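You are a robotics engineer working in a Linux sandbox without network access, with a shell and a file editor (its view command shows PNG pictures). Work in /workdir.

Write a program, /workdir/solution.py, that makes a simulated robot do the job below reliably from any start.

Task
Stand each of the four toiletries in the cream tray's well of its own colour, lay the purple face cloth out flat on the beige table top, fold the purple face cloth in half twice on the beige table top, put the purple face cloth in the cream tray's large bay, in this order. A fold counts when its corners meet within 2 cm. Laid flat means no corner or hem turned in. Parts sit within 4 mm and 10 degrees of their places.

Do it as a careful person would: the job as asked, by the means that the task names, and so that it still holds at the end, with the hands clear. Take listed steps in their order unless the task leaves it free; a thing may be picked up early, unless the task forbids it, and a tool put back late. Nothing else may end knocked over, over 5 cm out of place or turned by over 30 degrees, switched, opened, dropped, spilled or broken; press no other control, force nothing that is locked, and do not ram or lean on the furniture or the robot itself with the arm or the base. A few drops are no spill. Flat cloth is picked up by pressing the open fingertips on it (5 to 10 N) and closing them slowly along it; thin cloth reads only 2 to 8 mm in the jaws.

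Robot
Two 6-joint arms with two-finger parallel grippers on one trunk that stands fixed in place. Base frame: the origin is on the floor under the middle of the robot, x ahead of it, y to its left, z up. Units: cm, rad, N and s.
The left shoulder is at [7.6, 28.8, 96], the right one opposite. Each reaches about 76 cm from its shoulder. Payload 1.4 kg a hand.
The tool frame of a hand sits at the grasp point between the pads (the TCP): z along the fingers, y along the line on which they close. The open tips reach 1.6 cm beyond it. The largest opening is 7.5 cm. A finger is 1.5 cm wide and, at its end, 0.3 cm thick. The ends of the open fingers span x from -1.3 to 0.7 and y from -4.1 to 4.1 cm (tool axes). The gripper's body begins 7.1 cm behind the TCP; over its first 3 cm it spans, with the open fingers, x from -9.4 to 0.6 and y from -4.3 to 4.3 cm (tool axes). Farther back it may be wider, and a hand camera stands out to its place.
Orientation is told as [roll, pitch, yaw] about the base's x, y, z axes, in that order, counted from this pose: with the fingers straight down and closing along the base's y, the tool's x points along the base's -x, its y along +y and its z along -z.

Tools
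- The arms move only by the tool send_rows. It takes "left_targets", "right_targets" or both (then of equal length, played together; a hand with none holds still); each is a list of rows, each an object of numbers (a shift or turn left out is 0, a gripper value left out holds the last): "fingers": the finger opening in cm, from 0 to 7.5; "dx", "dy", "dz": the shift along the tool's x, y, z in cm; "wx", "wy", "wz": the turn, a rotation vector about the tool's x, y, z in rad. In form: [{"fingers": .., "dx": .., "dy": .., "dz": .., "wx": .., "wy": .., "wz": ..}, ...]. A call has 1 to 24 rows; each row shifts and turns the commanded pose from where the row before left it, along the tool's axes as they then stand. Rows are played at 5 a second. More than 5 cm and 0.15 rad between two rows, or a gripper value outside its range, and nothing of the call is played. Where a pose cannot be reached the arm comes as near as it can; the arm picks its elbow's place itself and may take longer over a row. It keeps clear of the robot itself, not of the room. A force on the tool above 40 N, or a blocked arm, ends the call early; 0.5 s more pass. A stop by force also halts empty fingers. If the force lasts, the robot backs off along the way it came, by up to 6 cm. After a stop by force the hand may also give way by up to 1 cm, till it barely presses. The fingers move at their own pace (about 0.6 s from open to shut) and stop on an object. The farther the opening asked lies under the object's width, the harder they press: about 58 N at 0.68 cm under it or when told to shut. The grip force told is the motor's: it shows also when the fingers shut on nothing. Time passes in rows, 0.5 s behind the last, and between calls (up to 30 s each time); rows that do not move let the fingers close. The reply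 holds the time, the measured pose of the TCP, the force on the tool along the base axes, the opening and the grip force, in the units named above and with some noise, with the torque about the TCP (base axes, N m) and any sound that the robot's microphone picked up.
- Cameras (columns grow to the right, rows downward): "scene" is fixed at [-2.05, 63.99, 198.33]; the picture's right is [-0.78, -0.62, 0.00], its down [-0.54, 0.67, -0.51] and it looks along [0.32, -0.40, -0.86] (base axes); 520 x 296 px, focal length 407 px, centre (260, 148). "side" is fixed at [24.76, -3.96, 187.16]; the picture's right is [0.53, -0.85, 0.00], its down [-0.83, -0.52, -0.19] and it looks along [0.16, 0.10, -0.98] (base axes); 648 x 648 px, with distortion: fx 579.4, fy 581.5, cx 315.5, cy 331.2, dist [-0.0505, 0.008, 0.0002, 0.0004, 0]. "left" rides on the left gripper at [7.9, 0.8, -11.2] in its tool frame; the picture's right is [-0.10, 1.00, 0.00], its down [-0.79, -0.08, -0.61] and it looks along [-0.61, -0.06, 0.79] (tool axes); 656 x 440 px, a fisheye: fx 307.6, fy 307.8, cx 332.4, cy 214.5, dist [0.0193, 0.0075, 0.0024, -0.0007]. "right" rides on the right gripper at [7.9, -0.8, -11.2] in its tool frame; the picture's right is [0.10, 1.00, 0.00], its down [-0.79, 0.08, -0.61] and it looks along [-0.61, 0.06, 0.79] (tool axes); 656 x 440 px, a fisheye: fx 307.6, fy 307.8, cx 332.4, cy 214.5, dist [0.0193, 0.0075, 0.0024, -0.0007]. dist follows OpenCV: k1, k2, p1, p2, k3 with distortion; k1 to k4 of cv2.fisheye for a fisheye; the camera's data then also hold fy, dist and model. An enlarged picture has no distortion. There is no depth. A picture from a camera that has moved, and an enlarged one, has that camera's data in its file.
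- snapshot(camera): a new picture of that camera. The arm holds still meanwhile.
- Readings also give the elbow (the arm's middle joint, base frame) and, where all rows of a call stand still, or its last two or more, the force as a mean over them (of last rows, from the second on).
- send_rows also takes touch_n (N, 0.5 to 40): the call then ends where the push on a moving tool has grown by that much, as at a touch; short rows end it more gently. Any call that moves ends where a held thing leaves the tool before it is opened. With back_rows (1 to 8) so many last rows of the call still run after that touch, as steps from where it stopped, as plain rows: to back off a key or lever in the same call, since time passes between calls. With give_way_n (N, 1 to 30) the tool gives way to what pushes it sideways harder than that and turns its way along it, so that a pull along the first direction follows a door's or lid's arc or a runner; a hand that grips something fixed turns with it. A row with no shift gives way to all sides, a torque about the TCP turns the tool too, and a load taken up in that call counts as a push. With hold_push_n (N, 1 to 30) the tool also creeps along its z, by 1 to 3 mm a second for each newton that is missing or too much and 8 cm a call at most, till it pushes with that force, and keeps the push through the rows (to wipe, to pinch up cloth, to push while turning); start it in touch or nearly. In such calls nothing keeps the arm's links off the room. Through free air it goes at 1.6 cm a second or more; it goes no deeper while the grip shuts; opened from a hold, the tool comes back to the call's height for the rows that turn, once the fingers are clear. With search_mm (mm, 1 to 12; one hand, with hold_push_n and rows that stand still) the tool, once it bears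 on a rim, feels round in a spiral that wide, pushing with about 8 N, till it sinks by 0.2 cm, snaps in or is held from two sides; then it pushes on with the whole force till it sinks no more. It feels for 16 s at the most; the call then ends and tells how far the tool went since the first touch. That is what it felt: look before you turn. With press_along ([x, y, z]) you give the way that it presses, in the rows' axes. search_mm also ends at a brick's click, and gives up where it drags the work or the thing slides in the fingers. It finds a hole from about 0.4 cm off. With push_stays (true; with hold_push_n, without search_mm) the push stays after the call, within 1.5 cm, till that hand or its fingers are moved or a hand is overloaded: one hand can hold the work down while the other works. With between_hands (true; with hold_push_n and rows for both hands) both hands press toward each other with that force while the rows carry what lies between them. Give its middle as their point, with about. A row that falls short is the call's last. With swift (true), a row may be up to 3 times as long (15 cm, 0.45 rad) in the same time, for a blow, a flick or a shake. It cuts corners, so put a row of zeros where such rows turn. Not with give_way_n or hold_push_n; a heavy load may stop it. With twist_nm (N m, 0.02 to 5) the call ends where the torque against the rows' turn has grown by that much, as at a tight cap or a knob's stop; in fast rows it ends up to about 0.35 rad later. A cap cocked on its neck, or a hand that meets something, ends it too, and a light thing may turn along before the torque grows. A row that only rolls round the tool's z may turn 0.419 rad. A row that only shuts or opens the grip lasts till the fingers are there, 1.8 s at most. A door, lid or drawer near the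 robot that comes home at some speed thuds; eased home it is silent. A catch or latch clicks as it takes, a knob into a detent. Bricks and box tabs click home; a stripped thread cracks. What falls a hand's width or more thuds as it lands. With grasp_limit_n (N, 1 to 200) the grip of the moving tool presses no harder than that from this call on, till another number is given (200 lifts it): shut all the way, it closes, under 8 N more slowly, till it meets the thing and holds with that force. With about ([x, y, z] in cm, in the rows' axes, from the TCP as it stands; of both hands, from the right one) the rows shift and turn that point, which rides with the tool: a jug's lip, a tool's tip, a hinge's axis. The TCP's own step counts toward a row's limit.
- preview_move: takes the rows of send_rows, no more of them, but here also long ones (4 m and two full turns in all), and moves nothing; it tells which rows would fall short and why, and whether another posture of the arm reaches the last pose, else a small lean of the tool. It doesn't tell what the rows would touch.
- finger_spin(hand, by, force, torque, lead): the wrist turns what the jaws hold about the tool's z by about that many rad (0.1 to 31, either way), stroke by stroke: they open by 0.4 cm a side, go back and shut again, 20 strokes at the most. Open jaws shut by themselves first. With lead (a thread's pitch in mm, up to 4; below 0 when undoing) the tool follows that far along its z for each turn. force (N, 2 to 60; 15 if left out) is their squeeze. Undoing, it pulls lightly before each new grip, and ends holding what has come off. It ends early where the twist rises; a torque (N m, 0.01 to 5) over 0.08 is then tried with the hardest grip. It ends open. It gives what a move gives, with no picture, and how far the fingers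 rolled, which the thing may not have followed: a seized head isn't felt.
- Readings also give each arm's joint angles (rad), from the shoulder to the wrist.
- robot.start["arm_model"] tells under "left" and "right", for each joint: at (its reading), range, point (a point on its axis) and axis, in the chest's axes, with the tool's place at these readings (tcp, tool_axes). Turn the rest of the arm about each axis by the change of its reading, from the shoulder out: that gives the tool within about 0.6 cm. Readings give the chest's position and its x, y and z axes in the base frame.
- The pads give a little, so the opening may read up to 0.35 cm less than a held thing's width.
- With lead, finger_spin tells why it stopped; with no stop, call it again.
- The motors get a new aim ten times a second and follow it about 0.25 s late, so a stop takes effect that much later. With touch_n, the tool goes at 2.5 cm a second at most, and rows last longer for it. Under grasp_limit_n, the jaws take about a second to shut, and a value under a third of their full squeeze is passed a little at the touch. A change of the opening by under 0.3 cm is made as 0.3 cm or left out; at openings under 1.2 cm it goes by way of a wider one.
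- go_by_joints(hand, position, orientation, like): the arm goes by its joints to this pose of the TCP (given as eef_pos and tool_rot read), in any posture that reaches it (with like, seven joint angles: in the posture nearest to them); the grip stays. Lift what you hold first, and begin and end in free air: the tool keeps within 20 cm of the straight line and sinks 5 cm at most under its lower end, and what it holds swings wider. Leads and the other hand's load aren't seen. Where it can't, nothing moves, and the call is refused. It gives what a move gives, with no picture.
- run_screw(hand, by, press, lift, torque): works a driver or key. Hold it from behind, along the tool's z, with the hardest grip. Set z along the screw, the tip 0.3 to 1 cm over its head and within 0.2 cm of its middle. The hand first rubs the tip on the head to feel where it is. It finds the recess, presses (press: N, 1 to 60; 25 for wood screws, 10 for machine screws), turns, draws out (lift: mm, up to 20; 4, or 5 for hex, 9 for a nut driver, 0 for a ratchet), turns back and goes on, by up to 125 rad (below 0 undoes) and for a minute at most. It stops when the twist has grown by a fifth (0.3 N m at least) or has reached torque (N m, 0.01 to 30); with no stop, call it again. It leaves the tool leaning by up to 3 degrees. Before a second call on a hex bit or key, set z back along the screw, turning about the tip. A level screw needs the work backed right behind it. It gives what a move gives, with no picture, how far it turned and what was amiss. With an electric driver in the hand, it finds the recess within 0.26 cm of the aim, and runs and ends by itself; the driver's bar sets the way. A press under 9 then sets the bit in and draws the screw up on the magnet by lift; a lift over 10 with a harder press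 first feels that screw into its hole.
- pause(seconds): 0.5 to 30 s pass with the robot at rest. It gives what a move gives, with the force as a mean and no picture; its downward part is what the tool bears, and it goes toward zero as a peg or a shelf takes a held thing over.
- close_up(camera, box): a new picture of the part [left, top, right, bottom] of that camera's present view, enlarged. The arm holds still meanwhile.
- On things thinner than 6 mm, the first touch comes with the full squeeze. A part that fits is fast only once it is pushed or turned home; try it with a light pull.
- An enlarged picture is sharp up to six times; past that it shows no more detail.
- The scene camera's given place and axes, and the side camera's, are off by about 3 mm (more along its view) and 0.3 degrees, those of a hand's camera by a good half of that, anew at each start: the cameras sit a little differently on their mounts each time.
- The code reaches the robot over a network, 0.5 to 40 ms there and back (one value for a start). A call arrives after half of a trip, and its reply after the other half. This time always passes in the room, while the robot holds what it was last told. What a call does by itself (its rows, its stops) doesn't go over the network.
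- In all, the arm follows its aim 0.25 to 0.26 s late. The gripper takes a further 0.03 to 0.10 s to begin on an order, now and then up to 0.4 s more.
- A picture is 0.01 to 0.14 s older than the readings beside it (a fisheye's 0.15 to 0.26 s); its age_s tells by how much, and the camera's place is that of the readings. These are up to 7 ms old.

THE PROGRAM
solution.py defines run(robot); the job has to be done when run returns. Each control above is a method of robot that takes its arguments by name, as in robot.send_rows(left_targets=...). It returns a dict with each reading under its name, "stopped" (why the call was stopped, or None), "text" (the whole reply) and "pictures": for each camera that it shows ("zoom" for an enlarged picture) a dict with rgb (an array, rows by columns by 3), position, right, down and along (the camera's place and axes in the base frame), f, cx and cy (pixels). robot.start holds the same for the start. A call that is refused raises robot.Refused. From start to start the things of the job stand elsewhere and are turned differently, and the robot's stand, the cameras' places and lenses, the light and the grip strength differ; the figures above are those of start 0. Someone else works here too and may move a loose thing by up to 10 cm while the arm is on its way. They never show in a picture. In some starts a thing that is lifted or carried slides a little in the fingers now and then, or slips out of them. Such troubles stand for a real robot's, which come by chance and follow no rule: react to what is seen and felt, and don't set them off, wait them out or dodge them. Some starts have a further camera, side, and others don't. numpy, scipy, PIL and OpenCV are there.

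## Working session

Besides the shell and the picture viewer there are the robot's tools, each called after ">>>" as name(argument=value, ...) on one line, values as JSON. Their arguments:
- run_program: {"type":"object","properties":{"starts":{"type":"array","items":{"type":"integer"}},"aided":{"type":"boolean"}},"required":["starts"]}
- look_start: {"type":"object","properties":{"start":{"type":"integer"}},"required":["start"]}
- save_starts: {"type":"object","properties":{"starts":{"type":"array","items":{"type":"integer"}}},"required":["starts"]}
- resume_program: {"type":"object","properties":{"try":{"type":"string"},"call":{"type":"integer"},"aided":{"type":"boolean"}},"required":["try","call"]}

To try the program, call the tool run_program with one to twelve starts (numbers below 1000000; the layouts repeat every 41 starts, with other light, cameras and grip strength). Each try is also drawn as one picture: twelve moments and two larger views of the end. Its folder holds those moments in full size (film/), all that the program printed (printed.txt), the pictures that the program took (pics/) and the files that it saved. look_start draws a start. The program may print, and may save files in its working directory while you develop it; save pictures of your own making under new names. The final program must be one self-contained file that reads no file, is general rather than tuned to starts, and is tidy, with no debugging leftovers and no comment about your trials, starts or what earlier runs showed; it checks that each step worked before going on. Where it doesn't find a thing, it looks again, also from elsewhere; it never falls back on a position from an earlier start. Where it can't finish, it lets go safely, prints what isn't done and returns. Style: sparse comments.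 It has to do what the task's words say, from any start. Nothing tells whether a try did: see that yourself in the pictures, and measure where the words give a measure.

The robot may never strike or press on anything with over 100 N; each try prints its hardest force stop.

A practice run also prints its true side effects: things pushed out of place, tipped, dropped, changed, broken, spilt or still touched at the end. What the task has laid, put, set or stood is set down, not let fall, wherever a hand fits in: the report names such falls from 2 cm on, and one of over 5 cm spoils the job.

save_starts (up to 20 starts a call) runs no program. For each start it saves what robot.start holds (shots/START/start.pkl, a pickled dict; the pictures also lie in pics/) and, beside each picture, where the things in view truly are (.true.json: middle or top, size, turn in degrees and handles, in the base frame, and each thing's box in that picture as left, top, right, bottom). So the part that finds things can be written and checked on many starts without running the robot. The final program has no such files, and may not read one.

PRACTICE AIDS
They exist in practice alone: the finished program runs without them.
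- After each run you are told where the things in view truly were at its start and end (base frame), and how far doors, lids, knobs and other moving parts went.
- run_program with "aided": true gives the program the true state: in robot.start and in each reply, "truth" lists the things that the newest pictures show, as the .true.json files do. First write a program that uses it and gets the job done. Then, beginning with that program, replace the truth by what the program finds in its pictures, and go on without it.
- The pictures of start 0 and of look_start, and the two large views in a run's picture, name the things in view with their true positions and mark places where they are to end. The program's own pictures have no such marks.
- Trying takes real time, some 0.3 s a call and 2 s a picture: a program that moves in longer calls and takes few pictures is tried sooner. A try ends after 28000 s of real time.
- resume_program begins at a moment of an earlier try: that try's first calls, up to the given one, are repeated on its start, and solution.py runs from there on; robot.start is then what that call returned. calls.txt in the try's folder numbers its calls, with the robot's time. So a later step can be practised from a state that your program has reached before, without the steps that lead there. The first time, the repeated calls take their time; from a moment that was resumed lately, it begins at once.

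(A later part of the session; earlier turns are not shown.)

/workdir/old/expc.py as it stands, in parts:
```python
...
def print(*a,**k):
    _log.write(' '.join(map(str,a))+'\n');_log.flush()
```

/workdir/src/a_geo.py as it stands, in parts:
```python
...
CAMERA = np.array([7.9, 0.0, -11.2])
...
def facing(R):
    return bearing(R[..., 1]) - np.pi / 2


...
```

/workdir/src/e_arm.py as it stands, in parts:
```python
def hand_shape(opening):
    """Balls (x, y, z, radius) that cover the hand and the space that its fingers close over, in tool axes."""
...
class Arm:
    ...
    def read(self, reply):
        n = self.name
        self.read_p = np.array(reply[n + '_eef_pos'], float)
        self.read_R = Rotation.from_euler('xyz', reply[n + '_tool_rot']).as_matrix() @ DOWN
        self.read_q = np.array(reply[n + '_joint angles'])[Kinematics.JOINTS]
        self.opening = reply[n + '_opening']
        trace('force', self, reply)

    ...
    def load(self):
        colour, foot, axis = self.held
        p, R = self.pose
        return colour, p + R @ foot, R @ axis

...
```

```bash
cd /workdir; grep -l "robot's body" runs/0[4-7]*/log.txt | wc -l; grep -H "robot's body" runs/0[3-7]*/log.txt | grep -v 076_start439 | cut -c1-300 | tail -30
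```

```text
4
runs/042_start53/log.txt:478.2   send 273 [('r', 18, [21.91, 26.24, 76.46], 0.59, [-2.0, -2.0, 3.0])] row 2 (row 2: the arm would meet the robot's body; short by 1.0 cm and 0.105 rad)
runs/068_start193/log.txt: 32.7   send 18 [('l', 4, [22.25, -8.24, 82.2], 7.5, [-4.0, 7.0, 0.0])] row 1 (row 1: the arm would meet the robot's body; short by 0.4 cm and 0.0 rad)
runs/068_start193/log.txt: 37.4   send 21 [('l', 6, [21.43, -16.69, 82.21], 5.19, [1.0, -1.0, 1.0])] row 4 (row 4: the arm would meet the robot's body; short by 1.5 cm and 0.0 rad)
runs/072_start306/log.txt:321.0   send 200 [('l', 3, [42.98, 30.38, 78.72], 3.5, [-6.0, -0.0, 2.0]), ('r', 3, [23.01, 25.07, 80.13], 3.5, [1.0, 1.0, 1.0])] row 2 (row 2: the arm would meet the robot's body; short by 2.2 cm and 0.0 rad)
runs/072_start306/log.txt:322.4   send 201 [('l', 7, [42.96, 30.3, 76.76], 3.5, [0.0, 1.0, 1.0]), ('r', 7, [22.37, 25.24, 77.23], 3.5, [-1.0, -0.0, 0.0])] row 3 (row 3: the arm would meet the robot's body; short by 1.1 cm and 0.0 rad)
```

```bash
cd /workdir; ls runs/076_start439 | head -20; sed -n 15,20p runs/076_start439/calls.txt | cut -c1-600; sed -n 22,40p runs/076_start439/log.txt | cut -c1-260; cat src/a_geo.py | sed -n 1,168p
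```

```text
calls.txt
film
film.png
log.txt
pics
printed.txt
solution.py
v001.pkl
v002.pkl
v003.pkl
v004.pkl
v005.pkl
v006.pkl
v007.pkl
v008.pkl
v009.pkl
v010.pkl
v011.pkl
v012.pkl
v013.pkl
15 30.4 s send_rows
16 33.3 s send_rows
17 33.6 s snapshot
18 34.8 s send_rows
19 40.0 s send_rows
20 40.3 s snapshot
 16.6 carry 13 pink left [34.25 41.68 74.4 ] [0. 0. 1.] 25.0
 24.8   send 14 [('r', 24, [16.24, -46.07, 98.89], 7.49, [-2.0, 4.0, -3.0])] 
 30.4   send 15 [('l', 24, [34.23, 4.71, 91.04], 7.49, [-1.0, 3.0, -1.0])] 
 33.3   send 16 [('l', 12, [22.8, -8.4, 83.25], 7.49, [0.0, -0.0, 1.0])] 
 33.3   still 0.08
 33.3  look 9 left [41] set() kit [36.42 52.05  4.88] red [ 26.61 -12.62  -0.03] sl [-0.  -0.1  0.   0.   0.3 -0.1] real 70
 34.8   send 18 [('l', 5, [22.08, -8.35, 82.54], 7.49, [1.0, 1.0, 1.0])] row 2 (row 2: the arm would meet the robot's body; short by 1.4 cm and 0.0 rad)
 34.8 TROUBLE 18 met something at the pink one 
 34.8 carry 18 green left [26.69 40.26 74.4 ] [0. 0. 1.] 30.0
 40.0   send 19 [('l', 11, [22.41, -16.19, 85.41], 5.21, [-1.0, 2.0, 1.0])] 
 40.0   still 0.10
 40.0  look 10 left [40] set() kit [36.36 52.02  4.88] red [ 26.6  -12.69  -0.03] sl [ 0.1 -0.   0.  -0.   0.2 -0.2] real 85
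 41.6   send 21 [('l', 6, [21.2, -16.47, 82.48], 5.21, [-2.0, 7.0, 2.0])] row 3 (row 3: the arm would meet the robot's body; short by 1.2 cm and 0.0 rad)
 41.6 TROUBLE 21 met something at the green one 
 41.6 carry 21 green left [26.61 40.25 74.4 ] [0. 0. 1.] 5.0
 48.5   send 22 [('l', 20, [20.92, -16.78, 85.22], 5.21, [-1.0, 1.0, 1.0])] 
 48.5   still 0.07
 48.5  look 11 left [15] set() kit [36.36 52.02  4.88] red [ 26.6  -12.73  -0.03] sl [-0.1  0.   0.   0.   0.   0. ] real 101
 50.5   send 24 [('l', 5, [21.57, -16.47, 78.93], 5.21, [-0.0, 2.0, 1.0])] 
"""Packs the shower kit: four toiletries into their wells, then the face cloth flat, folded twice and into the bay."""
import collections
import itertools
import math
import time

import cv2
import numpy as np
from scipy import ndimage
from scipy.spatial.transform import Rotation

TABLE_Z = 74.0
TABLE_SIZE = np.array([80.0, 122.0])
FLOOR_Z = 74.4
RIM_Z = 77.4
RING_Z = 76.15
KIT_HALF = np.array([14.5, 16.0])
BAY_X = -4.3
BAY_HALF = np.array([9.6, 15.4])
WELL_X = 10.0
RED_HALF = 8.0
LEAFLET_HALF = np.array([9.7, 21.0])
LEAFLET_HEIGHT = 26.5
LEAFLET_SLOPE = 0.48
CLOTH_SIDE = 29.5
PICTURE_AGE = 0.26
PLATE = (17.0, 47.0, 85.0)  # the robot's stand reaches this far ahead, aside and up

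# colour: radius, height, place of its well across the cream tray
TOILETRIES = {'pink': (2.5, 5.0, -3.85), 'green': (1.4, 7.4, -11.55),
              'orange': (1.75, 9.9, 3.85), 'blue': (2.1, 10.9, 11.55)}

DOWN = np.diag([-1.0, 1.0, -1.0])
UP = np.array([0.0, 0.0, 1.0])
TIP = np.array([-0.3, 0.0, 1.6])
CAMERA = np.array([7.9, 0.0, -11.2])
rad = np.radians


def norm(v):
    return np.linalg.norm(v, axis=-1)


def unit(v):
    v = np.asarray(v, float)
    return v / (norm(v)[..., None] + 1e-12)


def wrap(angle, period=2 * np.pi):
    return (angle + period / 2) % period - period / 2


def bearing(v):
    return np.arctan2(v[..., 1], v[..., 0])


def toward(angle):
    return np.stack([np.cos(angle), np.sin(angle)], -1)


def left_of(v):
    return np.stack([-v[..., 1], v[..., 0]], -1)


def lifted(xy, z):
    xy = np.asarray(xy, float)[..., :2]
    return np.concatenate([xy, np.broadcast_to(z, xy.shape[:-1])[..., None]], -1)


def placed(pose, xy):
    """Points of a frame (x, y, yaw) in the base frame."""
    xy, u = np.asarray(xy, float), toward(pose[2])
    return pose[:2] + xy[..., :1] * u + xy[..., 1:2] * left_of(u)


def within(pose, xy):
    d, u = np.asarray(xy, float)[..., :2] - pose[:2], toward(pose[2])
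    return np.stack([d @ u, d @ left_of(u)], -1)


def box_distance(xy, half):
    d = np.abs(xy) - half
    return norm(np.maximum(d, 0)) + np.minimum(d.max(-1), 0)


def turn(vec):
    vec = np.asarray(vec, float)
    return Rotation.from_rotvec(vec.reshape(-1, 3)).as_matrix().reshape(vec.shape + (3,))


def rotvec(R):
    return Rotation.from_matrix(R.reshape(-1, 3, 3)).as_rotvec().reshape(R.shape[:-1])


def flipped(R):
    return np.swapaxes(R, -1, -2)


def apply(R, v):
    return (R @ np.asarray(v, float)[..., None])[..., 0]


def tool(yaw, lean=0.0, roll=0.0):
    """Fingers down, leaning by `lean` toward the heading `yaw` and by `roll` to its left."""
    yaw, lean, roll = (np.asarray(a, float)[..., None] for a in (yaw, lean, roll))
    return turn(yaw * UP) @ turn(lean * [0, -1, 0]) @ turn(roll * [1, 0, 0]) @ DOWN


def facing(R):
    return bearing(R[..., 1]) - np.pi / 2


def by_tip(tip, R):
    return np.asarray(tip, float) - apply(R, TIP), R


def blend(a, b, t):
    t = np.asarray(t, float)[..., None]
    return a[0] + (b[0] - a[0]) * t, a[1] @ turn(rotvec(a[1].T @ b[1]) * t)


class Kinematics:
    JOINTS = [0, 1, 3, 4, 5, 6]

    def __init__(self, model, chest):
        j = self.JOINTS
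        self.at, self.range = np.array(model['at'])[j], np.array(model['range'])[j]
        self.point = np.array(model['point'])[j] + chest
        self.axis = unit(np.array(model['axis'])[j])
        self.tcp = np.array(model['tcp']) + chest
        self.axes = Rotation.from_matrix(np.array(model['tool_axes']).T).as_matrix()
        self.base = self.point[0][:2]

    def forward(self, q):
        """Tool place and axes, and a point on each joint with its axis."""
        steps = turn((q - self.at)[..., None] * self.axis)
        R, t = np.broadcast_to(np.eye(3), q.shape[:-1] + (3, 3)), np.zeros(q.shape[:-1] + (3,))
        points, axes = [], []
        for j, (p, a) in enumerate(zip(self.point, self.axis)):
            points.append(R @ p + t)
            axes.append(R @ a)
            R = R @ steps[..., j, :, :]
            t = points[-1] - R @ p
        return R @ self.tcp + t, R @ self.axes, np.stack(points, -2), np.stack(axes, -2)

    def inverse(self, p, R):
        """Joint angles, and their least distance to a limit (negative where the pose is out of reach)."""
        p, R = np.broadcast_arrays(np.asarray(p, float)[..., None], R)
        p = p[..., 0]
        heading = bearing(p[..., :2] - 4 * R[..., :2, 0] - 14 * R[..., :2, 2] - self.base)
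        q = np.tile(self.at, heading.shape + (1,))
        q[..., 0] = heading * self.axis[0, 2]
        q[..., 1:4] = 0.7, 1.5, 0.7
        q[..., 5] = wrap(bearing(R[..., 1]) - np.pi / 2 - heading) * self.axis[5, 2]
        q, error = self.refine(p, R, q, 16)
        margin = np.minimum(q - self.range[:, 0], self.range[:, 1] - q).min(-1)
        return q, np.where(error < 0.05, margin, -1.0)

    def refine(self, p, R, q, rounds):
        for _ in range(rounds):
            pp, RR, points, axes = self.forward(q)
            e = np.concatenate([p - pp, 20 * rotvec(R @ flipped(RR))], -1)
            if np.abs(e).max() < 0.02:
                break
            Jt = np.concatenate([np.cross(axes, pp[..., None, :] - points), 20 * axes], -1)
            dq = np.linalg.solve(Jt @ flipped(Jt) + 0.3 * np.eye(6), Jt @ e[..., None])[..., 0]
            q = q + dq * np.minimum(1, 0.5 / (np.abs(dq).max(-1, keepdims=True) + 1e-9))
        return q, np.abs(e).max(-1)
```

```bash
cd /workdir; sed -n 1,60p src/x_trace.py | grep -n -A8 "pkl"; grep -n "pkl" -B6 -A3 src/x_trace.py | sed -n 1,40p; sed -n 176,183p runs/076_start439/log.txt | cut -c1-150;  sed -n 233,238p runs/076_start439/log.txt | cut -c1-150
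```

```text
56-        say('  send', _S['calls'], [(m.name[0], len(r), m.pose[0].round(2).tolist(), m.opening, m.force.round().tolist()) for m, r in rows.items()], (bot.stopped or '')[:110])
57-        if _S.get('cine'):
58-            cine(bot, _S['cine'])
59-    elif kind == 'look':
60-        arm, v = a; _S['n'] += 1; W = bot.world
61-        pickle.dump(dict(x=W.x, known=W.known, filled=W.filled, loose=W.loose, leaflet=W.leaflet, cov=W.cov, slack=arm.slack, calls=_S['calls'], origin=v.origin, axes=v.axes, tint=v.tint, arm=arm.name, pose=arm.pose, held=arm.held,
62:                         pic=dict(rgb=cv2.imencode('.jpg', v.raw[:, :, ::-1], [1, 97])[1], f=v.focal[0], fy=v.focal[1], cx=v.centre[0], cy=v.centre[1], dist=v.dist), T=_S['T']), open('v%03d.pkl' % _S['n'], 'wb'))
63-        say(' look', _S['n'], arm.name, [len(g[1]) for g in v.fit.lines], v.confirms, 'kit', W.pose('kit'), 'red', W.pose('red'), 'sl', np.degrees(arm.slack).round(1), 'real', round(time.time() - _S['t0']))
64-    elif kind == 'load':
65-        arm, v, foot, axis, share = a; c = arm.held[0]; t = _S['T'].get(NAMES[c]); k = _S['T'].get('cream shower kit tray')
66-        seat = placed(bot.world.pose('kit'), well(c)); extra = ''
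67-        if t and k: extra = 'true', np.array(t['centre'][:2]) - placed(np.r_[k['centre'][:2], rad(k['yaw'])], well(c)), t.get('foot_top_z'), t.get('tilt')
68-        say(' load', c, 'off', foot[:2] - seat, 'z', foot[2], 'tilt', np.degrees(axis[:2]), 'moved', foot - arm.load()[1], 'share', share, *extra)
69-    elif kind == 'outline':
70-        o = a[0]; k = keep(draw(o, corners()), 'o'); t = _S['T'].get('purple face cloth', {})
71:        pickle.dump(dict(ring=o.ring, seen=o.seen, T=t, views=list(range(_S['n'] - len(o.views) + 1, _S['n'] + 1)), centre=o.centre), open('o%02d.pkl' % k, 'wb'))
72-        say('OUTLINE', k, 'seen', o.seen.mean(), 'area', o.area / CLOTH_SIDE ** 2, 'open', t.get('lies_open'), t.get('own_corners'), 'call', _S['calls'])
73-    elif kind == 'close':
74-        arm, o, old, c = a
--
87-    elif kind == 'lower':
88-        say(' LOWER', _S['calls'], [(m.name[0], l and round(float(l), 2), round(float(a[1][m]), 1), m.opening) for m, l in a[0].items()], 'hem', a[2], 'view', _S['n'], cs())
89-    elif kind == 'scoop':
90-        say(' SCOOP', [(m.name[0], m.opening, round(float((m.tip[:2] - e) @ i), 1), round(math.degrees(facing(R))), round(math.degrees(math.acos(min(1, -R[2, 2])))), m.force.round().tolist()) for m, (e, i, R) in a[0].items()], cs())
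91-    elif kind == 'peek':
92-        v, xy, outward = a; _S['k'] = _S.get('k', 0) + 1; p = dict(v.picture); p['rgb'] = cv2.imencode('.png', p['rgb'][:, :, ::-1])[1]
93:        pickle.dump(dict(pic=p, C=corners(), at=xy, outward=outward, tint=v.tint, view=_S['n'], stage=_S.get('stage')), open('z%02d.pkl' % _S['k'], 'wb'))
94-        say(' peek', _S['k'], xy, (v.picture['position'] - lifted(xy, 75)).round(1))
95-    elif kind == 'mid':
96-        if corners() is None: return
--
163-    say('FILM', k, {a: b for a, b in _S['T'].get('purple face cloth', {}).items() if a not in ('name', 'corners')})
164-
165-
166-def revive(robot, run, call=10 ** 9):
167-    import glob
168-    spy(robot)
169:    robot.start['pictures'] = pickle.load(open('/workdir/shots/0/start.pkl', 'rb'))['pictures']
170-    bot = Bot(robot); W = bot.world
171:    ds = [pickle.load(open(f, 'rb')) for f in sorted(glob.glob('/workdir/runs/%s/v*.pkl' % run))]
237.0   send 131 [('l', 6, [32.91, 9.37, 98.04], 7.46, [2.0, -1.0, -0.0])] 
237.0   still 0.06
237.0  look 32 left [22] {'red', 'kit'} kit [35.98 52.18  4.87] red [ 26.17 -13.02  -0.04] sl [-0.3 -0.1 -0.1  0.   0.5 -0. ] real 530
237.0 carry 132 pink left [33.79 41.69 74.4 ] [0. 0. 1.] 25.0
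246.2   send 133 [('l', 19, [22.69, -8.73, 82.7], 7.46, [1.0, -0.0, 0.0])] 
246.2   still 0.10
246.2  look 33 left [22] set() kit [35.97 52.18  4.87] red [ 26.15 -13.    -0.04] sl [ 0.   0.1  0.  -0.   0.   0. ] real 547
247.8   send 135 [('l', 4, [21.92, -8.78, 81.74], 7.46, [-0.0, 0.0, -1.0])] row 2 (row 2: the arm would meet the robot's body; short by 1.7 cm and 0.0
316.9 carry 169 pink left [33.78 41.62 74.4 ] [0. 0. 1.] 0.0
324.4   send 170 [('l', 10, [22.53, -8.54, 82.98], 7.46, [-1.0, 3.0, -1.0])] 
324.4   still 0.06
324.4  look 43 left [] {'red'} kit [36.02 52.09  4.87] red [ 26.13 -13.    -0.04] sl [-0.1 -0.  -0.   0.   0.2 -0. ] real 680
325.8   send 172 [('l', 5, [22.66, -8.84, 82.28], 7.46, [1.0, -2.0, 0.0])] row 2 (row 2: the arm would meet the robot's body; short by 1.4 cm and 0.0 
325.8 TROUBLE 172 met something at the pink one 
```

```bash
cd /workdir; export OMP_NUM_THREADS=1; cat > /tmp/t.py <<'E'
import pickle,sys,glob,re
import numpy as np
src=''.join(open(f).read() for f in sorted(glob.glob('src/[a-e]_*.py')))
exec(src)
np.set_printoptions(precision=1,suppress=True)
for n,op in ((9,7.5),(10,5.2),(11,5.2),(33,7.5),(43,7.5),(44,7.5)):
    d=pickle.load(open('runs/076_start439/v%03d.pkl'%n,'rb'))
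    p,R=d['pose']
    s=hand_shape(op); c=p+s[:,:3]@R.T
    c=c-[0,0,1.0]
    g=np.maximum(c[:,0]-17,c[:,2]-85)-s[:,3]
    k=g.argmin()
    print(n,p,'facing',np.degrees(facing(R)).round(),'z',R[:,2].round(2),'gap',g.min().round(1),s[k],c[k],'cam',p+R@CAMERA, 'minx',(c[:,0]-s[:,3]).min().round(1))
E
python3 /tmp/t.py
```

```text
9 [22.9 -8.2 83.3] facing -141.0 z [-0.3 -0.3 -0.9] gap 1.7 [-3.2 -4.1 -3.   0.3] [19.  -6.  86.3] cam [32.1 -0.8 90.3] minx 16.2
10 [ 22.5 -16.3  85.4] facing -101.0 z [-0.1 -0.5 -0.9] gap 2.1 [-2.5 -2.8 -1.5  0.3] [ 19.4 -17.1  86.9] cam [24.8 -4.1 91.2] minx 16.2
11 [ 21.  -16.7  85.2] facing 3.0 z [ 0.1  0.  -1. ] gap 2.9 [ 0.4  3.  -3.   0.3] [ 20.2 -13.8  87.1] cam [ 12.2 -17.2  95.7] minx 9.4
33 [22.6 -8.7 82.6] facing -157.0 z [-0.4 -0.2 -0.9] gap 2.1 [-3.9 -4.2 -4.5  0.3] [19.4 -5.5 87.3] cam [33.6 -4.1 89.5] minx 16.3
43 [22.7 -8.5 83. ] facing -52.0 z [ 0.  0. -1.] gap 1.8 [ 0.4 -4.2 -4.5  0.3] [ 19.1 -10.8  86.4] cam [17.8 -2.4 94.2] minx 15.0
44 [22.5 -8.6 82.3] facing -52.0 z [ 0.  0. -1.] gap 1.6 [ 0.4 -4.2 -4.5  0.3] [ 18.9 -10.9  85.7] cam [17.6 -2.4 93.5] minx 14.8
```

```bash
cd /workdir; cat src/j_cloth.py; python3 dev/story.py runs/077_start115 | cut -c1-220 | tail -32
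```

```text
NOWHERE = np.zeros((0, 2))


def best_place(bot, red):
    """(score, middle) of the best place for the flat cloth, with the red tray at the pose `red`."""
    world, half = bot.world, CLOTH_SIDE / 2
    middles = np.stack(np.mgrid[42.5:52:1.0, -20:22:0.5], -1).reshape(-1, 2)
    edge = middles[:, None] + sides([half, half], 13, 0)[0]
    gaps = [world.on_table(edge) - 0.5, world.from_leaflet(edge) - 0.5, box_distance(within(world.pose('kit'), edge), KIT_HALF)]
    if red is not None:
        gaps.append(box_distance(within(red, edge), RED_HALF))
    room = np.min(gaps, (0, 2))
    reach = np.max([norm(middles + [half - 1.3, np.sign(arm.kin.base[1]) * (half - 1.3)] - arm.kin.base) for arm in bot.arms], 0)
    score = np.minimum(room, 3.5) + 0.1 * np.minimum(room, 7) - 0.05 * reach - np.maximum(reach - 58, 0) - 0.1 * np.abs(middles[:, 0] - 44.5)
    return score.max(), middles[score.argmax()]


class Flattener:
    """Works the cloth toward lying flat at its place, one move at a time."""
    # How far inside a corner to pinch. Deep inside, only the top layer is caught.
    SHALLOW, DEEP = 2.0, 4.6

    def __init__(self, hands):
        self.hands, self.bot = hands, hands.bot
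        self.begin()

    def begin(self, folds=0, own_corners=NOWHERE):
        self.folds, self.own_corners, self.held_at = folds, own_corners, NOWHERE
        self.inset = self.DEEP if folds else self.SHALLOW
        self.largest, self.stalls = 0.0, 0

    def worth(self, corner):
        fresh = norm(self.held_at - corner.at).min(initial=9) > 4
        own = norm(self.own_corners - corner.at).min(initial=9) < 5
        return corner.squareness * (1 if fresh else 0.7) + 0.25 * fresh * (corner.angle < 2.2) + 0.6 * own + self.hands.whim()

    def pair_worth(self, a, b):
        """How likely the cloth is to hang flat when held at these two corners."""
        span = norm(a.at - b.at)
        straight = min(max((run for run, edge in zip(c.runs, c.edges) if edge @ (o.at - c.at) > 0.95 * span), default=0) for c, o in ((a, b), (b, a)))
        return self.worth(a) + self.worth(b) + 0.4 * min(straight / span, 1) - 0.15 * max(span - CLOTH_SIDE - 1.5, 0)

    def axes(self, arm, corner):
        heading = arm.heading(corner.at)
        yaw = heading + wrap(bearing(corner.edges[0]) - heading, np.pi / 2) if self.folds else None
        return self.hands.pinch_axes(arm, corner.at + self.inset * corner.inward, yaw)

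    def best_pair(self, outline):
        """The two corners to lift the cloth by, {arm: (corner, tool axes)}; None if it has to be drawn over first."""
        hands, left, right = self.hands, self.bot.left, self.bot.right
        pairs = sorted(((self.pair_worth(a, b), a, b) for a, b in itertools.permutations(outline.corners, 2)
                        if a.at[1] > b.at[1] and norm(a.at - b.at) > 10), key=lambda p: -p[0])
        for worth, a, b in pairs:
            if worth < pairs[0][0] - 0.45 or hands.setbacks % 3 == 2:
                break
            spots = {arm: c.at + self.inset * c.inward for arm, c in ((left, a), (right, b))}
            axes = {left: self.axes(left, a), right: self.axes(right, b)}
            if all(np.isfinite(cost) for cost, _ in axes.values()):
                if all(hands.apart({arm: by_tip(lifted(spots[arm], z), R) for arm, (_, R) in axes.items()}) > 3.0 for z in (75, 81)):
                    return {left: (a, axes[left][1]), right: (b, axes[right][1])}
        return None

    def draw_over(self, outline, place, high):
        """Drags the cloth by its best corner across its place, so that the rest of it trails within the other hand's reach."""
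        hands, options = self.hands, []
        side = 1 if outline.centre[1] < place[1] else -1
        for corner, arm in itertools.product(outline.corners, self.bot.arms):
            start = corner.at + self.inset * corner.inward
            cost, R = self.axes(arm, corner)
            for x, beyond in itertools.product((34, 38, 42, 46), (12, 8, 4, 0, -4)):
                goal = np.array([x, place[1] + side * beyond])
                if norm(goal - arm.kin.base) < 59 and (high or norm(goal - start) > 6):
                    room = self.bot.world.clearance(lifted(np.linspace(start, goal, 8)[2:], 75)).min()
                    detour = 0.01 * abs(x - start[0]) - 0.02 * beyond - 0.03 * min(room, 8)
                    options.append((0.3 * cost - self.worth(corner) + 0.01 * start[0] + detour, corner, arm, R, goal))
        cost, corner, arm, R, goal = min(options, key=lambda o: o[0], default=[np.inf] * 5)
        if not np.isfinite(cost):
            raise Trouble('no corner of the cloth can be reached')
        self.bot.make_way(arm, corner.at, goal, place - [0, side * 12])
        hands.pinch({arm: (corner, R)}, self.inset, 2 ** self.folds)
        start, yaw = arm.tip[:2], facing(R)
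        stops = [(start + (goal - start) * t, z) for t, z in zip(np.linspace(0, 1, 6), (76.5, 77.5, 77.5, 77.5, 77, 74.9))]
        if self.bot.world.clearance(lifted(np.linspace(start, goal, 20)[1:], 76)).min() < 4:
            stops = [(start, 84)] + [(xy, 84) for xy, _ in stops[1:]] + stops[-1:]
        if high:
            back = np.array([goal[0] + 8, place[1] - side * 12])
            stops = [(start, 80), (start, 96), ((start + back) / 2, 105)]
            stops += [(back + (goal - back) * t, z) for t, z in ((0, 107), (0.35, 96), (0.65, 84), (0.9, 77), (1, 74.9))]
        hands.carry({arm: [hands.carrying(arm, lifted(xy, z), yaw + t * wrap(arm.heading(goal) - yaw))
                           for (xy, z), t in zip(stops, np.linspace(0, 1, len(stops)))]}, step=3.0)
        hands.release([arm])
        self.held_at, self.own_corners = NOWHERE, NOWHERE
        if high:
            self.begin(0, goal[None])
        return (place + goal) / 2 if high else (outline.centre + goal - start + goal) / 2

    def unfold(self, corners, shift, place):
        """Opens a single fold by the corners of its top layer, which lies this far to the left of the middle."""
        hands, near = self.hands, near_and_far(corners)[0]
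        left, inset, spots = unit(near[0] - near[1]), self.DEEP * math.sqrt(0.5), {}
        for arm, outward in zip(self.bot.arms, (1, -1)):
            xy = near.mean(0) + (shift + outward * (CLOTH_SIDE / 2 - inset - 0.3)) * left - (inset + 0.3) * left_of(left)
            cost, R = hands.pinch_axes(arm, xy, bearing(-left_of(left)))
            if not np.isfinite(cost):
                raise Trouble('the top layer cannot be reached')
            spots[arm] = xy, R
        if hands.apart({arm: by_tip(lifted(xy, 75), R) for arm, (xy, R) in spots.items()}) < 2.5:
            raise Trouble('the hands hinder each other')
        hands.hover(spots)
        todo = list(spots)
        for attempt in range(3):
            todo = hands.close_on_top({arm: spots[arm] for arm in todo}, 2, attempt)
            if not todo:
                self.begin()
                return self.spread(False, place, self.DEEP)
        raise Trouble('the fingers do not catch the top layer')

    def spread(self, away, place, inset):
        """Lifts the cloth with both hands, draws it taut and lays it down, toward the robot or `away` from it."""
        bot, hands, arms = self.bot, self.hands, self.bot.arms
        line, length = bot.left.tip[:2] - bot.right.tip[:2], CLOTH_SIDE - 0.65 * inset
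        span, end = norm(line), place[0] + (1 if away else -1) * (length - CLOTH_SIDE / 2)
        yaws = {arm: np.clip(facing(arm.pose[1]) + np.pi / 2 - bearing(line), -0.6, 0.6) for arm in arms}

        def hangs_free(x):
            hem = lifted(np.c_[np.full(7, x), place[1] + np.linspace(-15, 15, 7)], 78)
            tips = {arm: np.array([x, place[1] + np.sign(arm.kin.base[1]) * 11, 108]) for arm in arms}
            return x > 26 and bot.world.clearance(hem).min() > 1 and all(hands.reaching(arm, tip, yaws[arm]) for arm, tip in tips.items())

        tops = end + (-1 if away else 1) * np.arange(31.0, 15, -1.5)
        top = next(filter(hangs_free, tops), tops[-1])

        def through(*stops):
            return {arm: [hands.carrying(arm, [x, place[1] + np.sign(arm.kin.base[1]) * apart / 2, z], yaws[arm]) for x, z, apart in stops]
                    for arm in arms}

        middle = np.clip((bot.left.tip[0] + bot.right.tip[0]) / 2, 36, 55)
        ways = through((middle, 90, span - 1), ((middle + top) / 2, 100, span - 1), (top, 108, span - 1))
        hands.carry({arm: [hands.carrying(arm, arm.tip + 4 * UP, facing(arm.pose[1]))] + way for arm, way in ways.items()}, 3.0, 1)
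        for span in np.arange(min(span + 1, 42), 43, 2.0):
            hands.carry(through((top, 108, span)), rest=1)
            taut = norm(bot.left.tip - bot.right.tip)
            trace('stretch', bot, span, taut, away)
            if span - taut > 1.3:
                break
        hands.carry(through((top, TABLE_Z + length + 2.8, taut + 0.2)), rest=4)
        stops = ((0.11, TABLE_Z + length - 1.2), (0.4, TABLE_Z + length - 11), (0.74, 81), (0.96, 76), (1, 74.9))
        hands.carry(through(*((top + t * (end - top), z, taut + 0.2) for t, z in stops)), rest=1)
        self.held_at, self.own_corners = np.array([arm.tip[:2] for arm in arms]), NOWHERE
        hands.release(arms)
        return place

    def advance(self, outline, place):
        """Makes the next move, and tells where the cloth should lie after it."""
        if outline.area > 1.08 * self.largest:
            self.largest, self.stalls = outline.area, 0
        if self.folds or self.stalls > 3:
            return self.draw_over(outline, place, True)
        pair = self.best_pair(outline)
        if pair:
            inward = sum(corner.inward for corner in self.hands.pinch(pair, self.inset).values())
            middle = self.spread(inward @ left_of(unit(self.bot.left.tip - self.bot.right.tip)[:2]) > 0.3, place, self.inset)
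        else:
            middle = self.draw_over(outline, place, False)
        self.stalls += 1
        return middleTraceback (most recent call last):
  File "/workdir/dev/story.py", line 5, in <module>
    for l in open('/workdir/runs/%s/log.txt'%r):
             ~~~~^^^^^^^^^^^^^^^^^^^^^^^^^^^^^^
FileNotFoundError: [Errno 2] No such file or directory: '/workdir/runs/runs/077_start115/log.txt'
```

```bash
cd /workdir; cat src/i_hands.py
```

```text
LEANS = rad(np.arange(-15, 41, 5))
# How far inside the cloth the jaws' middle starts and ends, their opening, the hand's roll before and after,
# how deep it is aimed, and the least that the jaws read with all layers in them.
Scoop = collections.namedtuple('Scoop', 'start end opening rolls depth least')


def awkwardness(lean, gap):
    """What it costs a hand on the table top to lean so and to have only this much room."""
    return np.where(gap > 0.1, np.maximum(lean, -3 * lean) + 0.5 / (np.clip(gap, 0.1, 1.5) + 0.3), np.inf)


def aimed(heading, lean, yaw):
    """Fingers leaning toward `heading`, and turned about themselves to face `yaw`."""
    return tool(heading, lean) @ turn(np.asarray(heading - yaw)[..., None] * UP)


def rolled(R, inward, roll):
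    """Tool axes tipped so that the fingers point `inward` by this angle."""
    return turn(-roll * lifted(left_of(inward), 0)) @ R


def yielding(arm, xy, depth):
    """How far the soft arm slides outward when it is aimed `depth` under the table top."""
    return 0.022 * depth * (norm(xy - arm.kin.base) - 20) * unit(xy - arm.kin.base)


class ClothHands:
    """Looks at the cloth, pinches it, carries it and lets it go."""
    OPEN, NARROW, EMPTY = 3.5, 3.2, 0.135
    SCOOPS = {2: Scoop(0.5, 3.0, 5.0, rad([8, 14]), 1.5, 0.3), 4: Scoop(2.7, 4.6, 7.2, rad([17, 24]), 1.0, 0.45)}

    def __init__(self, bot):
        self.bot, self.world = bot, bot.world
        self.setbacks, self.dice = 0, np.random.default_rng(0)

    def whim(self, *shape):
        """A random cost that grows with each setback in a row, so that the next try differs."""
        return 0.4 * self.setbacks * self.dice.random(shape)

    def viewpoint(self, arm, centre, aside):
        """(cost, pose) from which this hand's camera takes in the cloth about `centre`."""
        side = np.sign(arm.kin.base[1])
        back, shift, yaw, lean = (a.ravel() for a in np.meshgrid([22, 18, 27, 33], np.array([0, 6, 13, -6]), rad([0, 20, 40, -15]), rad([20, 30])))
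        yaw = -side * (yaw + 0.012 * aside)
        R = tool(yaw, lean)
        eye = centre + np.c_[-back, side * (aside + shift)]
        p = lifted(eye, 101.0) - (R @ CAMERA) * [1, 1, 0]
        cost = np.abs(back - 22 - 25 * (lean - 0.35)) / 10 + np.abs(shift) / 10 + np.abs(yaw - bearing(centre - eye) * 0.4) + lean + self.whim(len(lean))
        cost[(arm.room(p, R, self.OPEN, elbow=0.7) < 2) | (norm(p[:, :2] - arm.kin.base) < 17)] = np.inf
        return cost.min(), (p[cost.argmin()], R[cost.argmin()])

    def observe(self, centre, z):
        """The cloth's whole outline at the height z, looked for about `centre`; None if it is not there."""
        bot, views, target = self.bot, [], centre
        for aside in (17, 22, 13):
            options = {arm: self.viewpoint(arm, target, aside) for arm in bot.arms}
            if max(cost for cost, _ in options.values()) > 2.2:
                arm = min(bot.arms, key=lambda a: norm(target - a.kin.base))
                options = {arm: self.viewpoint(arm, target, 14 - aside)}
                if not np.isfinite(options[arm][0]):
                    options[arm] = 0, bot.lookout(arm, target, ahead=aside)
                bot.make_way(arm, options[arm][1][0])
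            bot.go({arm: pose for arm, (_, pose) in options.items()}, fingers=7.5, rest=2)
            views += [bot.look(arm) for arm in options]
            outline = Outline(views, centre, z=z)
            if not outline.found:
                return None
            trace('outline', bot, outline)
            if outline.seen.mean() > 0.93:
                break
            centre = outline.centre
            target = (centre + outline.ring[~outline.seen].mean(0)) / 2
        return outline

    def pinch_axes(self, arm, xy, yaw=None, low=74.5):
        """(cost, tool axes) for a pinch at `xy` with both fingertips level, facing `yaw` or the reverse if possible."""
        heading = arm.heading(xy)
        wanted = heading if yaw is None else heading + wrap(yaw - heading, np.pi)
        yaws, leans = (a.ravel() for a in np.meshgrid(wanted + rad([0, -12, 12, -25, 25, -45, 45, -70, 70]), LEANS))
        R = tool(yaws, leans)
        gap = np.min([arm.room(*by_tip(lifted(xy, z), R), self.OPEN, elbow=elbow) for z, elbow in ((low, 1.0), (81, 0.8))], 0)
        cost = awkwardness(leans, gap) + np.abs(yaws - wanted) - 0.28
        return cost.min(), R[cost.argmin()]

    def edge_axes(self, arm, spots, opening, roll=0.0, ignore=()):
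        """(cost, level tool axes at the first spot) for each of the two ways to close across an edge
        that passes through the spots, [(xy, inward), ...]."""
        turns, leans = np.meshgrid([np.pi / 2, -np.pi / 2], LEANS)
        gap, low = 9.0, 74.5 + opening / 2 * math.sin(roll)
        for xy, inward in spots:
            R = rolled(tool(bearing(inward) + turns, leans), inward, roll)
            for z, elbow in ((low, 1.0), (81, 0.8)):
                gap = np.minimum(gap, arm.room(*by_tip(lifted(xy, z), R), opening, ignore, elbow))
        yaws = bearing(spots[0][1]) + turns
        cost = awkwardness(leans, gap) + 0.25 * np.abs(wrap(yaws - arm.heading(spots[0][0])))
        return [(cost[k, j], tool(yaws[k, j], leans[k, j])) for j, k in enumerate(cost.argmin(0)) if np.isfinite(cost[k, j])]

    def leans(self, arm, xy, inward, side, stops):
        """What each of the LEANS costs a hand that closes across a hem and passes the stops, (way inward, height, roll, opening)."""
        yaw, gap = bearing(inward) + side * np.pi / 2, np.full(len(LEANS), 9.0)
        for s, z, roll, opening in stops:
            if gap.max() > 0.1:
                pose = by_tip(lifted(xy + s * inward, z), rolled(tool(yaw, LEANS), inward, roll))
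                gap = np.minimum(gap, arm.room(*pose, opening, elbow=1.0 if z < 80 else 0.8))
        return awkwardness(LEANS, gap) + 0.15 * abs(wrap(yaw - arm.heading(xy)))

    def apart(self, poses):
        """The clearance between the two hands at these poses."""
        (a, ra), (b, rb) = (arm.balls(arm.kin.inverse(p, R)[0], self.OPEN) for arm, (p, R) in poses.items())
        return (norm(a[:, None] - b) - ra[:, None] - rb).min()

    def hover(self, spots, opening=7.5):
        """Takes the hands over their spots, {arm: (xy, tool axes)}, and gives their views."""
        bot = self.bot
        goals = {arm: by_tip(lifted(xy, 81.0), R) for arm, (xy, R) in spots.items()}
        if len(goals) == 1:
            bot.make_way(*goals.keys(), *(g[0] for g in goals.values()))
        if any(arm.room(*pose, opening) < 0.5 for arm, pose in goals.items()):
            opening = self.OPEN
        bot.go(goals, fingers=opening, rest=2)
        return {arm: bot.look(arm) for arm in goals}

    def close_on(self, spots, opening=OPEN, depth=1.7):
        """Presses the open fingertips on the cloth and shuts them. Gives the hands that caught nothing."""
        bot = self.bot
        bot.play({arm: [by_tip(lifted(xy, 77.0), R)] for arm, (xy, R) in spots.items()}, step=2.5, fingers=opening, rest=1)
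        bot.play({arm: [by_tip(lifted(xy - yielding(arm, xy, max(d, 0)), TABLE_Z - d), R) for d in (-1.2, min(-0.3, depth), depth)]
                  for arm, (xy, R) in spots.items()}, step=1.5, rest=1, press=True)
        bot.grip(spots, 0.0)
        trace('pinch', bot, spots)
        return [arm for arm in spots if arm.opening < self.EMPTY]

    def close_on_top(self, spots, layers, attempt):
        """Like `close_on` for the top layer alone: each try presses a little harder, till the fingers catch something."""
        todo = list(spots)
        for depth in np.arange(0.5 - 0.55 * layers, 1.5, 0.35):
            todo = self.close_on({arm: spots[arm] for arm in todo}, self.NARROW, depth)
            if not todo:
                break
        thick = {arm: spot for arm, spot in spots.items() if arm.opening > 0.58 and attempt < 2}
        if thick:
            self.smooth_out(thick, self.NARROW)
        return todo + list(thick)

    def smooth_out(self, spots, opening):
        """Undoes a pinch: presses the pleat down again and opens the fingers along the cloth."""
        bot = self.bot
        bot.play({arm: [by_tip(lifted(xy - yielding(arm, xy, 1.2), TABLE_Z - 1.2), R)] for arm, (xy, R) in spots.items()}, step=1.5, rest=1, press=True)
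        bot.grip(spots, opening + 0.5)
        bot.rise({arm: arm.pose[0][2] + 2.5 for arm in spots}, step=2.5)

    def pinch(self, corners, inset=2.0, layers=1):
        """Pinches the cloth at its corners, {arm: (corner, tool axes)}. Gives the corners as they were last seen."""
        bot, todo, corners = self.bot, list(corners), dict(corners)
        for attempt in range(4):
            spots = {arm: (corners[arm][0].at + inset * corners[arm][0].inward, corners[arm][1]) for arm in todo}
            if attempt:
                bot.grip(todo, self.OPEN)
                bot.rise({arm: arm.pose[0][2] + 6.5 for arm in todo})
                for arm, (xy, R) in spots.items():
                    spots[arm] = xy, self.along_weave(arm, corners[arm][0], xy, R)
                    bot.play({arm: [by_tip(lifted(xy, 81.0), spots[arm][1])]}, fingers=7.5, rest=2)
            views = {arm: bot.look(arm) for arm in todo} if attempt else self.hover(spots)
            for arm, view in views.items():
                old, R = corners[arm][0], spots[arm][1]
                close = Outline([view], old.at, 16)
                corner = close.nearest(old.at, 3.0) if close.found else None
                trace('close', bot, arm, close, old, corner)
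                if corner is None and not (close.found and norm(close.ring - old.at).min() < 1.5):
                    raise Trouble('the cloth has shifted')
                corners[arm] = corner or old, R
                spots[arm] = corners[arm][0].at + (inset + 0.3 * attempt) * corners[arm][0].inward, R
            todo = self.close_on(spots) if layers == 1 else self.close_on_top(spots, layers, attempt)
            if not todo:
                return {arm: corner for arm, (corner, _) in corners.items()}
        raise Trouble('the fingers catch no cloth')

    def along_weave(self, arm, corner, xy, R):
        """Other axes than R that close along an edge of the corner, as the cloth pleats best that way; R if there are none."""
        other = self.bot.other(arm)
        for edge in sorted(corner.edges, key=lambda edge: abs(abs(wrap(bearing(edge) - facing(R), np.pi)) - 1.0)):
            cost, axes = self.pinch_axes(arm, xy, bearing(edge))
            if np.isfinite(cost) and self.apart({arm: by_tip(lifted(xy, 76), axes), other: other.pose}) > 3:
                return axes
        return R

    def scoop(self, arm, edge, inward, R, layers):
        """Takes hold of two layers at a hem, or of four at a corner: one finger presses on them while the other comes in along the table top."""
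        bot, (start, end, opening, rolls, depth, least) = self.bot, self.SCOOPS[layers]
        view = self.hover({arm: (edge + start * inward, rolled(R, inward, rolls[0]))})[arm]
        hems = [(edge, inward)]
        if layers == 4:
            a, b = toward(bearing(inward) + rad([45, -45]))
            hems = [(edge + 6 * a, b), (edge + 6 * b, a)]
        shifts = [hem_shift(view, *hem) for hem in hems]
        if None in shifts:
            raise Trouble('the cloth has shifted')
        edge = edge + sum(shift * way for shift, (_, way) in zip(shifts, hems))

        def pose(width, z):
            roll = math.asin(min(opening * math.sin(rolls[0]) / max(width, 1), math.sin(rolls[1])))
            xy = edge + (end + (start - end) * width / opening) * inward
            return by_tip(lifted(xy - yielding(arm, xy, max(TABLE_Z - z, 0)), z + max(width, 1) / 2 * math.sin(roll)), rolled(R, inward, roll))

        bot.play({arm: [pose(opening, 78.2)]}, step=2.5, fingers=opening, rest=1)
        for z in TABLE_Z - depth * np.array([1, 0.5, 0.1]):
            widths = np.linspace(min(arm.opening, opening), 0, 9)
            down = [pose(widths[0], level) for level in (75.4, 74.4, z)]
            done = (bot.play({arm: down[2 * (arm.tip[2] < 76):]}, step=1.5, rest=1, press=True)
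                    and bot.play({arm: [pose(w, z) for w in widths[1:]]}, fingers=widths, rest=3, press=True))
            if done:
                break
        trace('scoop', bot, {arm: (edge, inward, R)})
        if not done or not least < arm.opening < 2.5 or (arm.tip[:2] - edge) @ inward < end - 1.6:
            self.slip_out(arm, -2 * inward, opening)
            raise Trouble('the fingers did not get all layers')

    def reaching(self, arm, tip, yaw):
        """The pose with the fingertips at `tip`, facing `yaw`, that leans the least; None if there is none."""
        heading, leans = arm.heading(tip), np.arange(0, 1.0, 0.03)
        p, R = by_tip(tip, aimed(heading, leans, heading + np.clip(wrap(yaw - heading), -1.85, 1.85)))
        q, margin = arm.kin.inverse(p, R)
        good = (margin > 0.16) & (q[:, 2] > (0.95 if tip[2] < 80 else 0.8))
        return (p[good.argmax()], R[good.argmax()]) if good.any() else None

    def carrying(self, arm, tip, yaw):
        """Like `reaching`, but gives up some of the yaw or of the distance where need be."""
        tip, heading = np.asarray(tip, float), arm.heading(tip)
        for short, share in itertools.product(np.arange(0, 7.0), (1, 0.6, 0)):
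            pose = self.reaching(arm, tip - lifted(short * toward(heading), 0), heading + share * wrap(yaw - heading))
            if pose:
                return pose
        raise Trouble(f'the {arm.name} hand does not reach that far')

    def carry(self, ways, step=2.5, rest=0):
        """Moves hands that hold cloth through their poses, {arm: [pose, ...]}."""
        for _ in range(4):
            if self.bot.play(ways, step=step, rest=rest, press=True) or any(arm.opening < self.EMPTY for arm in ways):
                break
            if self.bot.forced:
                raise Trouble(f'stopped with the cloth: {self.bot.stopped}')
            done = min(np.argmin([norm(p - arm.pose[0]) for p, _ in way]) for arm, way in ways.items())
            ways = {arm: way[min(done + ('short' in self.bot.stopped), len(way) - 1):] for arm, way in ways.items()}
        if any(arm.opening < self.EMPTY for arm in ways):
            raise Trouble('the cloth has left the fingers')

    def release(self, arms):
        self.bot.grip(arms, self.OPEN)
        self.bot.rise({arm: arm.pose[0][2] + 7 for arm in arms}, step=2.5)

    def slip_out(self, arm, way, opening):
        """Lets go of a scooped hem, drawing the lower finger from under it."""
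        p, R = arm.pose
        share = next((s for s in (1, 0.6, 0.3) if arm.room(p + lifted(s * way, 0), R, opening, elbow=0.6) > 0.2), 0)
        self.bot.move(arm, p + lifted(share * way, 0), fingers=opening, rest=2)
        self.bot.rise({arm: arm.pose[0][2] + 7}, step=2.5)

    def slide(self, xy, way, top):
        """Presses the open fingertips on a stack of this height and slides it along."""
        bot = self.bot
        cost, R, arm = min(((*self.pinch_axes(arm, xy, bearing(way), top), arm) for arm in bot.arms), key=lambda option: option[0])
        if not np.isfinite(cost):
            raise Trouble('the cloth cannot be reached')
        self.hover({arm: (xy, R)})
        stops = [(xy, top + 1.5), (xy, top - 2.0), (xy + way, top - 2.0)]
        bot.play({arm: [by_tip(lifted(at, z), R) for at, z in stops]}, step=1.0, fingers=self.OPEN, rest=2)
        bot.rise({arm: arm.pose[0][2] + 7}, step=2.5)

    def let_go(self):
        """Lays down whatever a failed step has left in the fingers."""
        arms = [arm for arm in self.bot.arms if arm.opening < 2.0]
        holding = [arm for arm in arms if arm.opening >= self.EMPTY and arm.tip[2] > 79]
        ways = {}
        for arm in holding:
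            for z in (76.0, 80.0, 88.0):
                pose = self.reaching(arm, lifted([max(arm.tip[0] - 0.4 * (arm.tip[2] - z), 31), arm.tip[1]], z), facing(arm.pose[1]))
                if pose and arm.room(*pose, self.OPEN) > 0.3:
                    ways[arm] = [pose]
                    break
        if ways:
            self.bot.play(ways, step=2.5)
        if arms:
            self.release(arms)
```

```bash
cd /workdir; python3 dev/story.py 077_start115 | cut -c1-200 | tail -34; grep -n "trace(" src/[a-w]_*.py | wc -l; grep -n "\.fit\b" src/[a-w]_*.py
```

```text
start115 |21 o1:0.33 f0/N Pl0.15,r0.33 T(the cloth has left the fingers) |52 o5:0.36 f0/N Pl0.21 |79 o7:0.4 f0/N Pl0.39,r0.36 sprT |109 o10:0.55 f0/N T(a hand falls short: row 1 (row 1: the arm would 

26
src/c_world.py:152:        view.fit = fit
```

```bash
cd /workdir; python3 dev/story.py 077_start115 | fold -w 220; grep -n "TROUBLE" runs/077_start115/log.txt | cut -c1-200; grep -n "trace(" src/[a-w]_*.py | cut -c1-170; sed -n 140,160p src/c_world.py; cat mk.sh
```

```text
start115 |21 o1:0.33 f0/N Pl0.15,r0.33 T(the cloth has left the fingers) |52 o5:0.36 f0/N Pl0.21 |79 o7:0.4 f0/N Pl0.39,r0.36 sprT |109 o10:0.55 f0/N T(a hand falls short: row 1 (row 1: the arm would ) |117 o11:0.55 f0/N
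 Pl0.63,r0.6 sprF |152 o14:0.72 f0/N Pl0.51,r0.24 sprT 

43: 39.4 TROUBLE 23 the cloth has left the fingers 
117:115.1 TROUBLE 68 a hand falls short: row 1 (row 1: the arm would meet the other arm; short by 4.1 cm and 0.052 rad) 
src/d_find.py:142:    trace('seated', None, colour, foot - seat, shares)
src/e_arm.py:33:        trace('force', self, reply)
src/f_bot.py:34:        trace('send', self, rows, reply)
src/f_bot.py:129:            trace('still', self, norm(arm.sight(picture) - arm.mount).max())
src/f_bot.py:141:        trace('look', self, arm, view)
src/g_toiletries.py:183:        trace('load', self.bot, arm, view, foot, axis, shares)
src/g_toiletries.py:330:        trace('carry', self.bot, colour, arm.name, goal[0], goal[1], np.degrees(np.arccos(-grasp[1][2, 2])))
src/i_hands.py:70:            trace('outline', bot, outline)
src/i_hands.py:132:        trace('pinch', bot, spots)
src/i_hands.py:170:                trace('close', bot, arm, close, old, corner)
src/i_hands.py:215:        trace('scoop', bot, {arm: (edge, inward, R)})
src/j_cloth.py:145:            trace('stretch', bot, span, taut, away)
src/k_fold.py:66:        trace('mid', self.bot, spots)
src/k_fold.py:68:        trace('mid', self.bot, spots)
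src/k_fold.py:81:            trace('middle', bot, arm.name, shifts)
src/k_fold.py:136:            trace('lower', bot, {arm: seen[1] - hem}, {arm: (arm.tip[:2] - end[0]) @ -way}, seen[0])
src/k_fold.py:231:        trace('laid', bot, {arm: end})
src/l_job.py:63:        trace('rim', bot, arm.opening, arm.tip, xy, view.confirms)
src/l_job.py:106:        trace('shape', None, lengths, gaps, outline.area / CLOTH_SIDE ** 2)
src/l_job.py:124:        trace('even', self.bot, width, shift, self.rejected)
src/l_job.py:130:        trace('neat', self.bot, side, width, self.rejected)
src/l_job.py:136:        trace('intact', self.bot, side, length, self.rejected)
src/l_job.py:155:        trace('bay', None, low, high)
src/l_job.py:211:        trace('stage', self.bot, self.folds, shown, self.side)
src/l_job.py:247:            trace('trouble', None, trouble)
src/m_run.py:12:    trace('bottles', bot)
        """Corrects the view's place from the edges that it shows, and learns from them."""
        fit = Fit(self, arm, view)
        for colour, foot, axis in [(c, *at) for c, at in self.toiletries().items()] + ([arm.load()] if arm.held else []):
            view.hidden |= view.covered(cylinder(colour, foot, axis, 0.3))
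        fit.table_edges()
        for name in ('kit', 'red'):
            if name not in self.known or fit.misses(name):
                fit = self.relocate(fit, name)
        for reach in (12, 6, 3):
            fit.solve(fit.lines + fit.tray_edges('kit', reach) + fit.tray_edges('red', reach), reach / 4)
        n = self.SIZE
        self.x, self.cov, arm.slack = fit.x[:n], fit.cov[:n, :n], fit.x[n:]
        view.fit = fit
        view.confirms = {name for name in self.known if fit.agreement(name) > 0.5}
        return view

    def relocate(self, fit, name):
        """Puts a tray where the view shows it, if its edges bear that out. Gives the fit to go on with."""
        pose, before = self.search(fit.view, name), (self.x.copy(), self.cov.copy(), set(self.known))
        if pose is None:
            return fit
#!/bin/bash
cd /workdir; cat src/[a-w]_*.py src/x_trace.py "$@" > solution.py; python3 -m py_compile solution.py && wc -l solution.py
```

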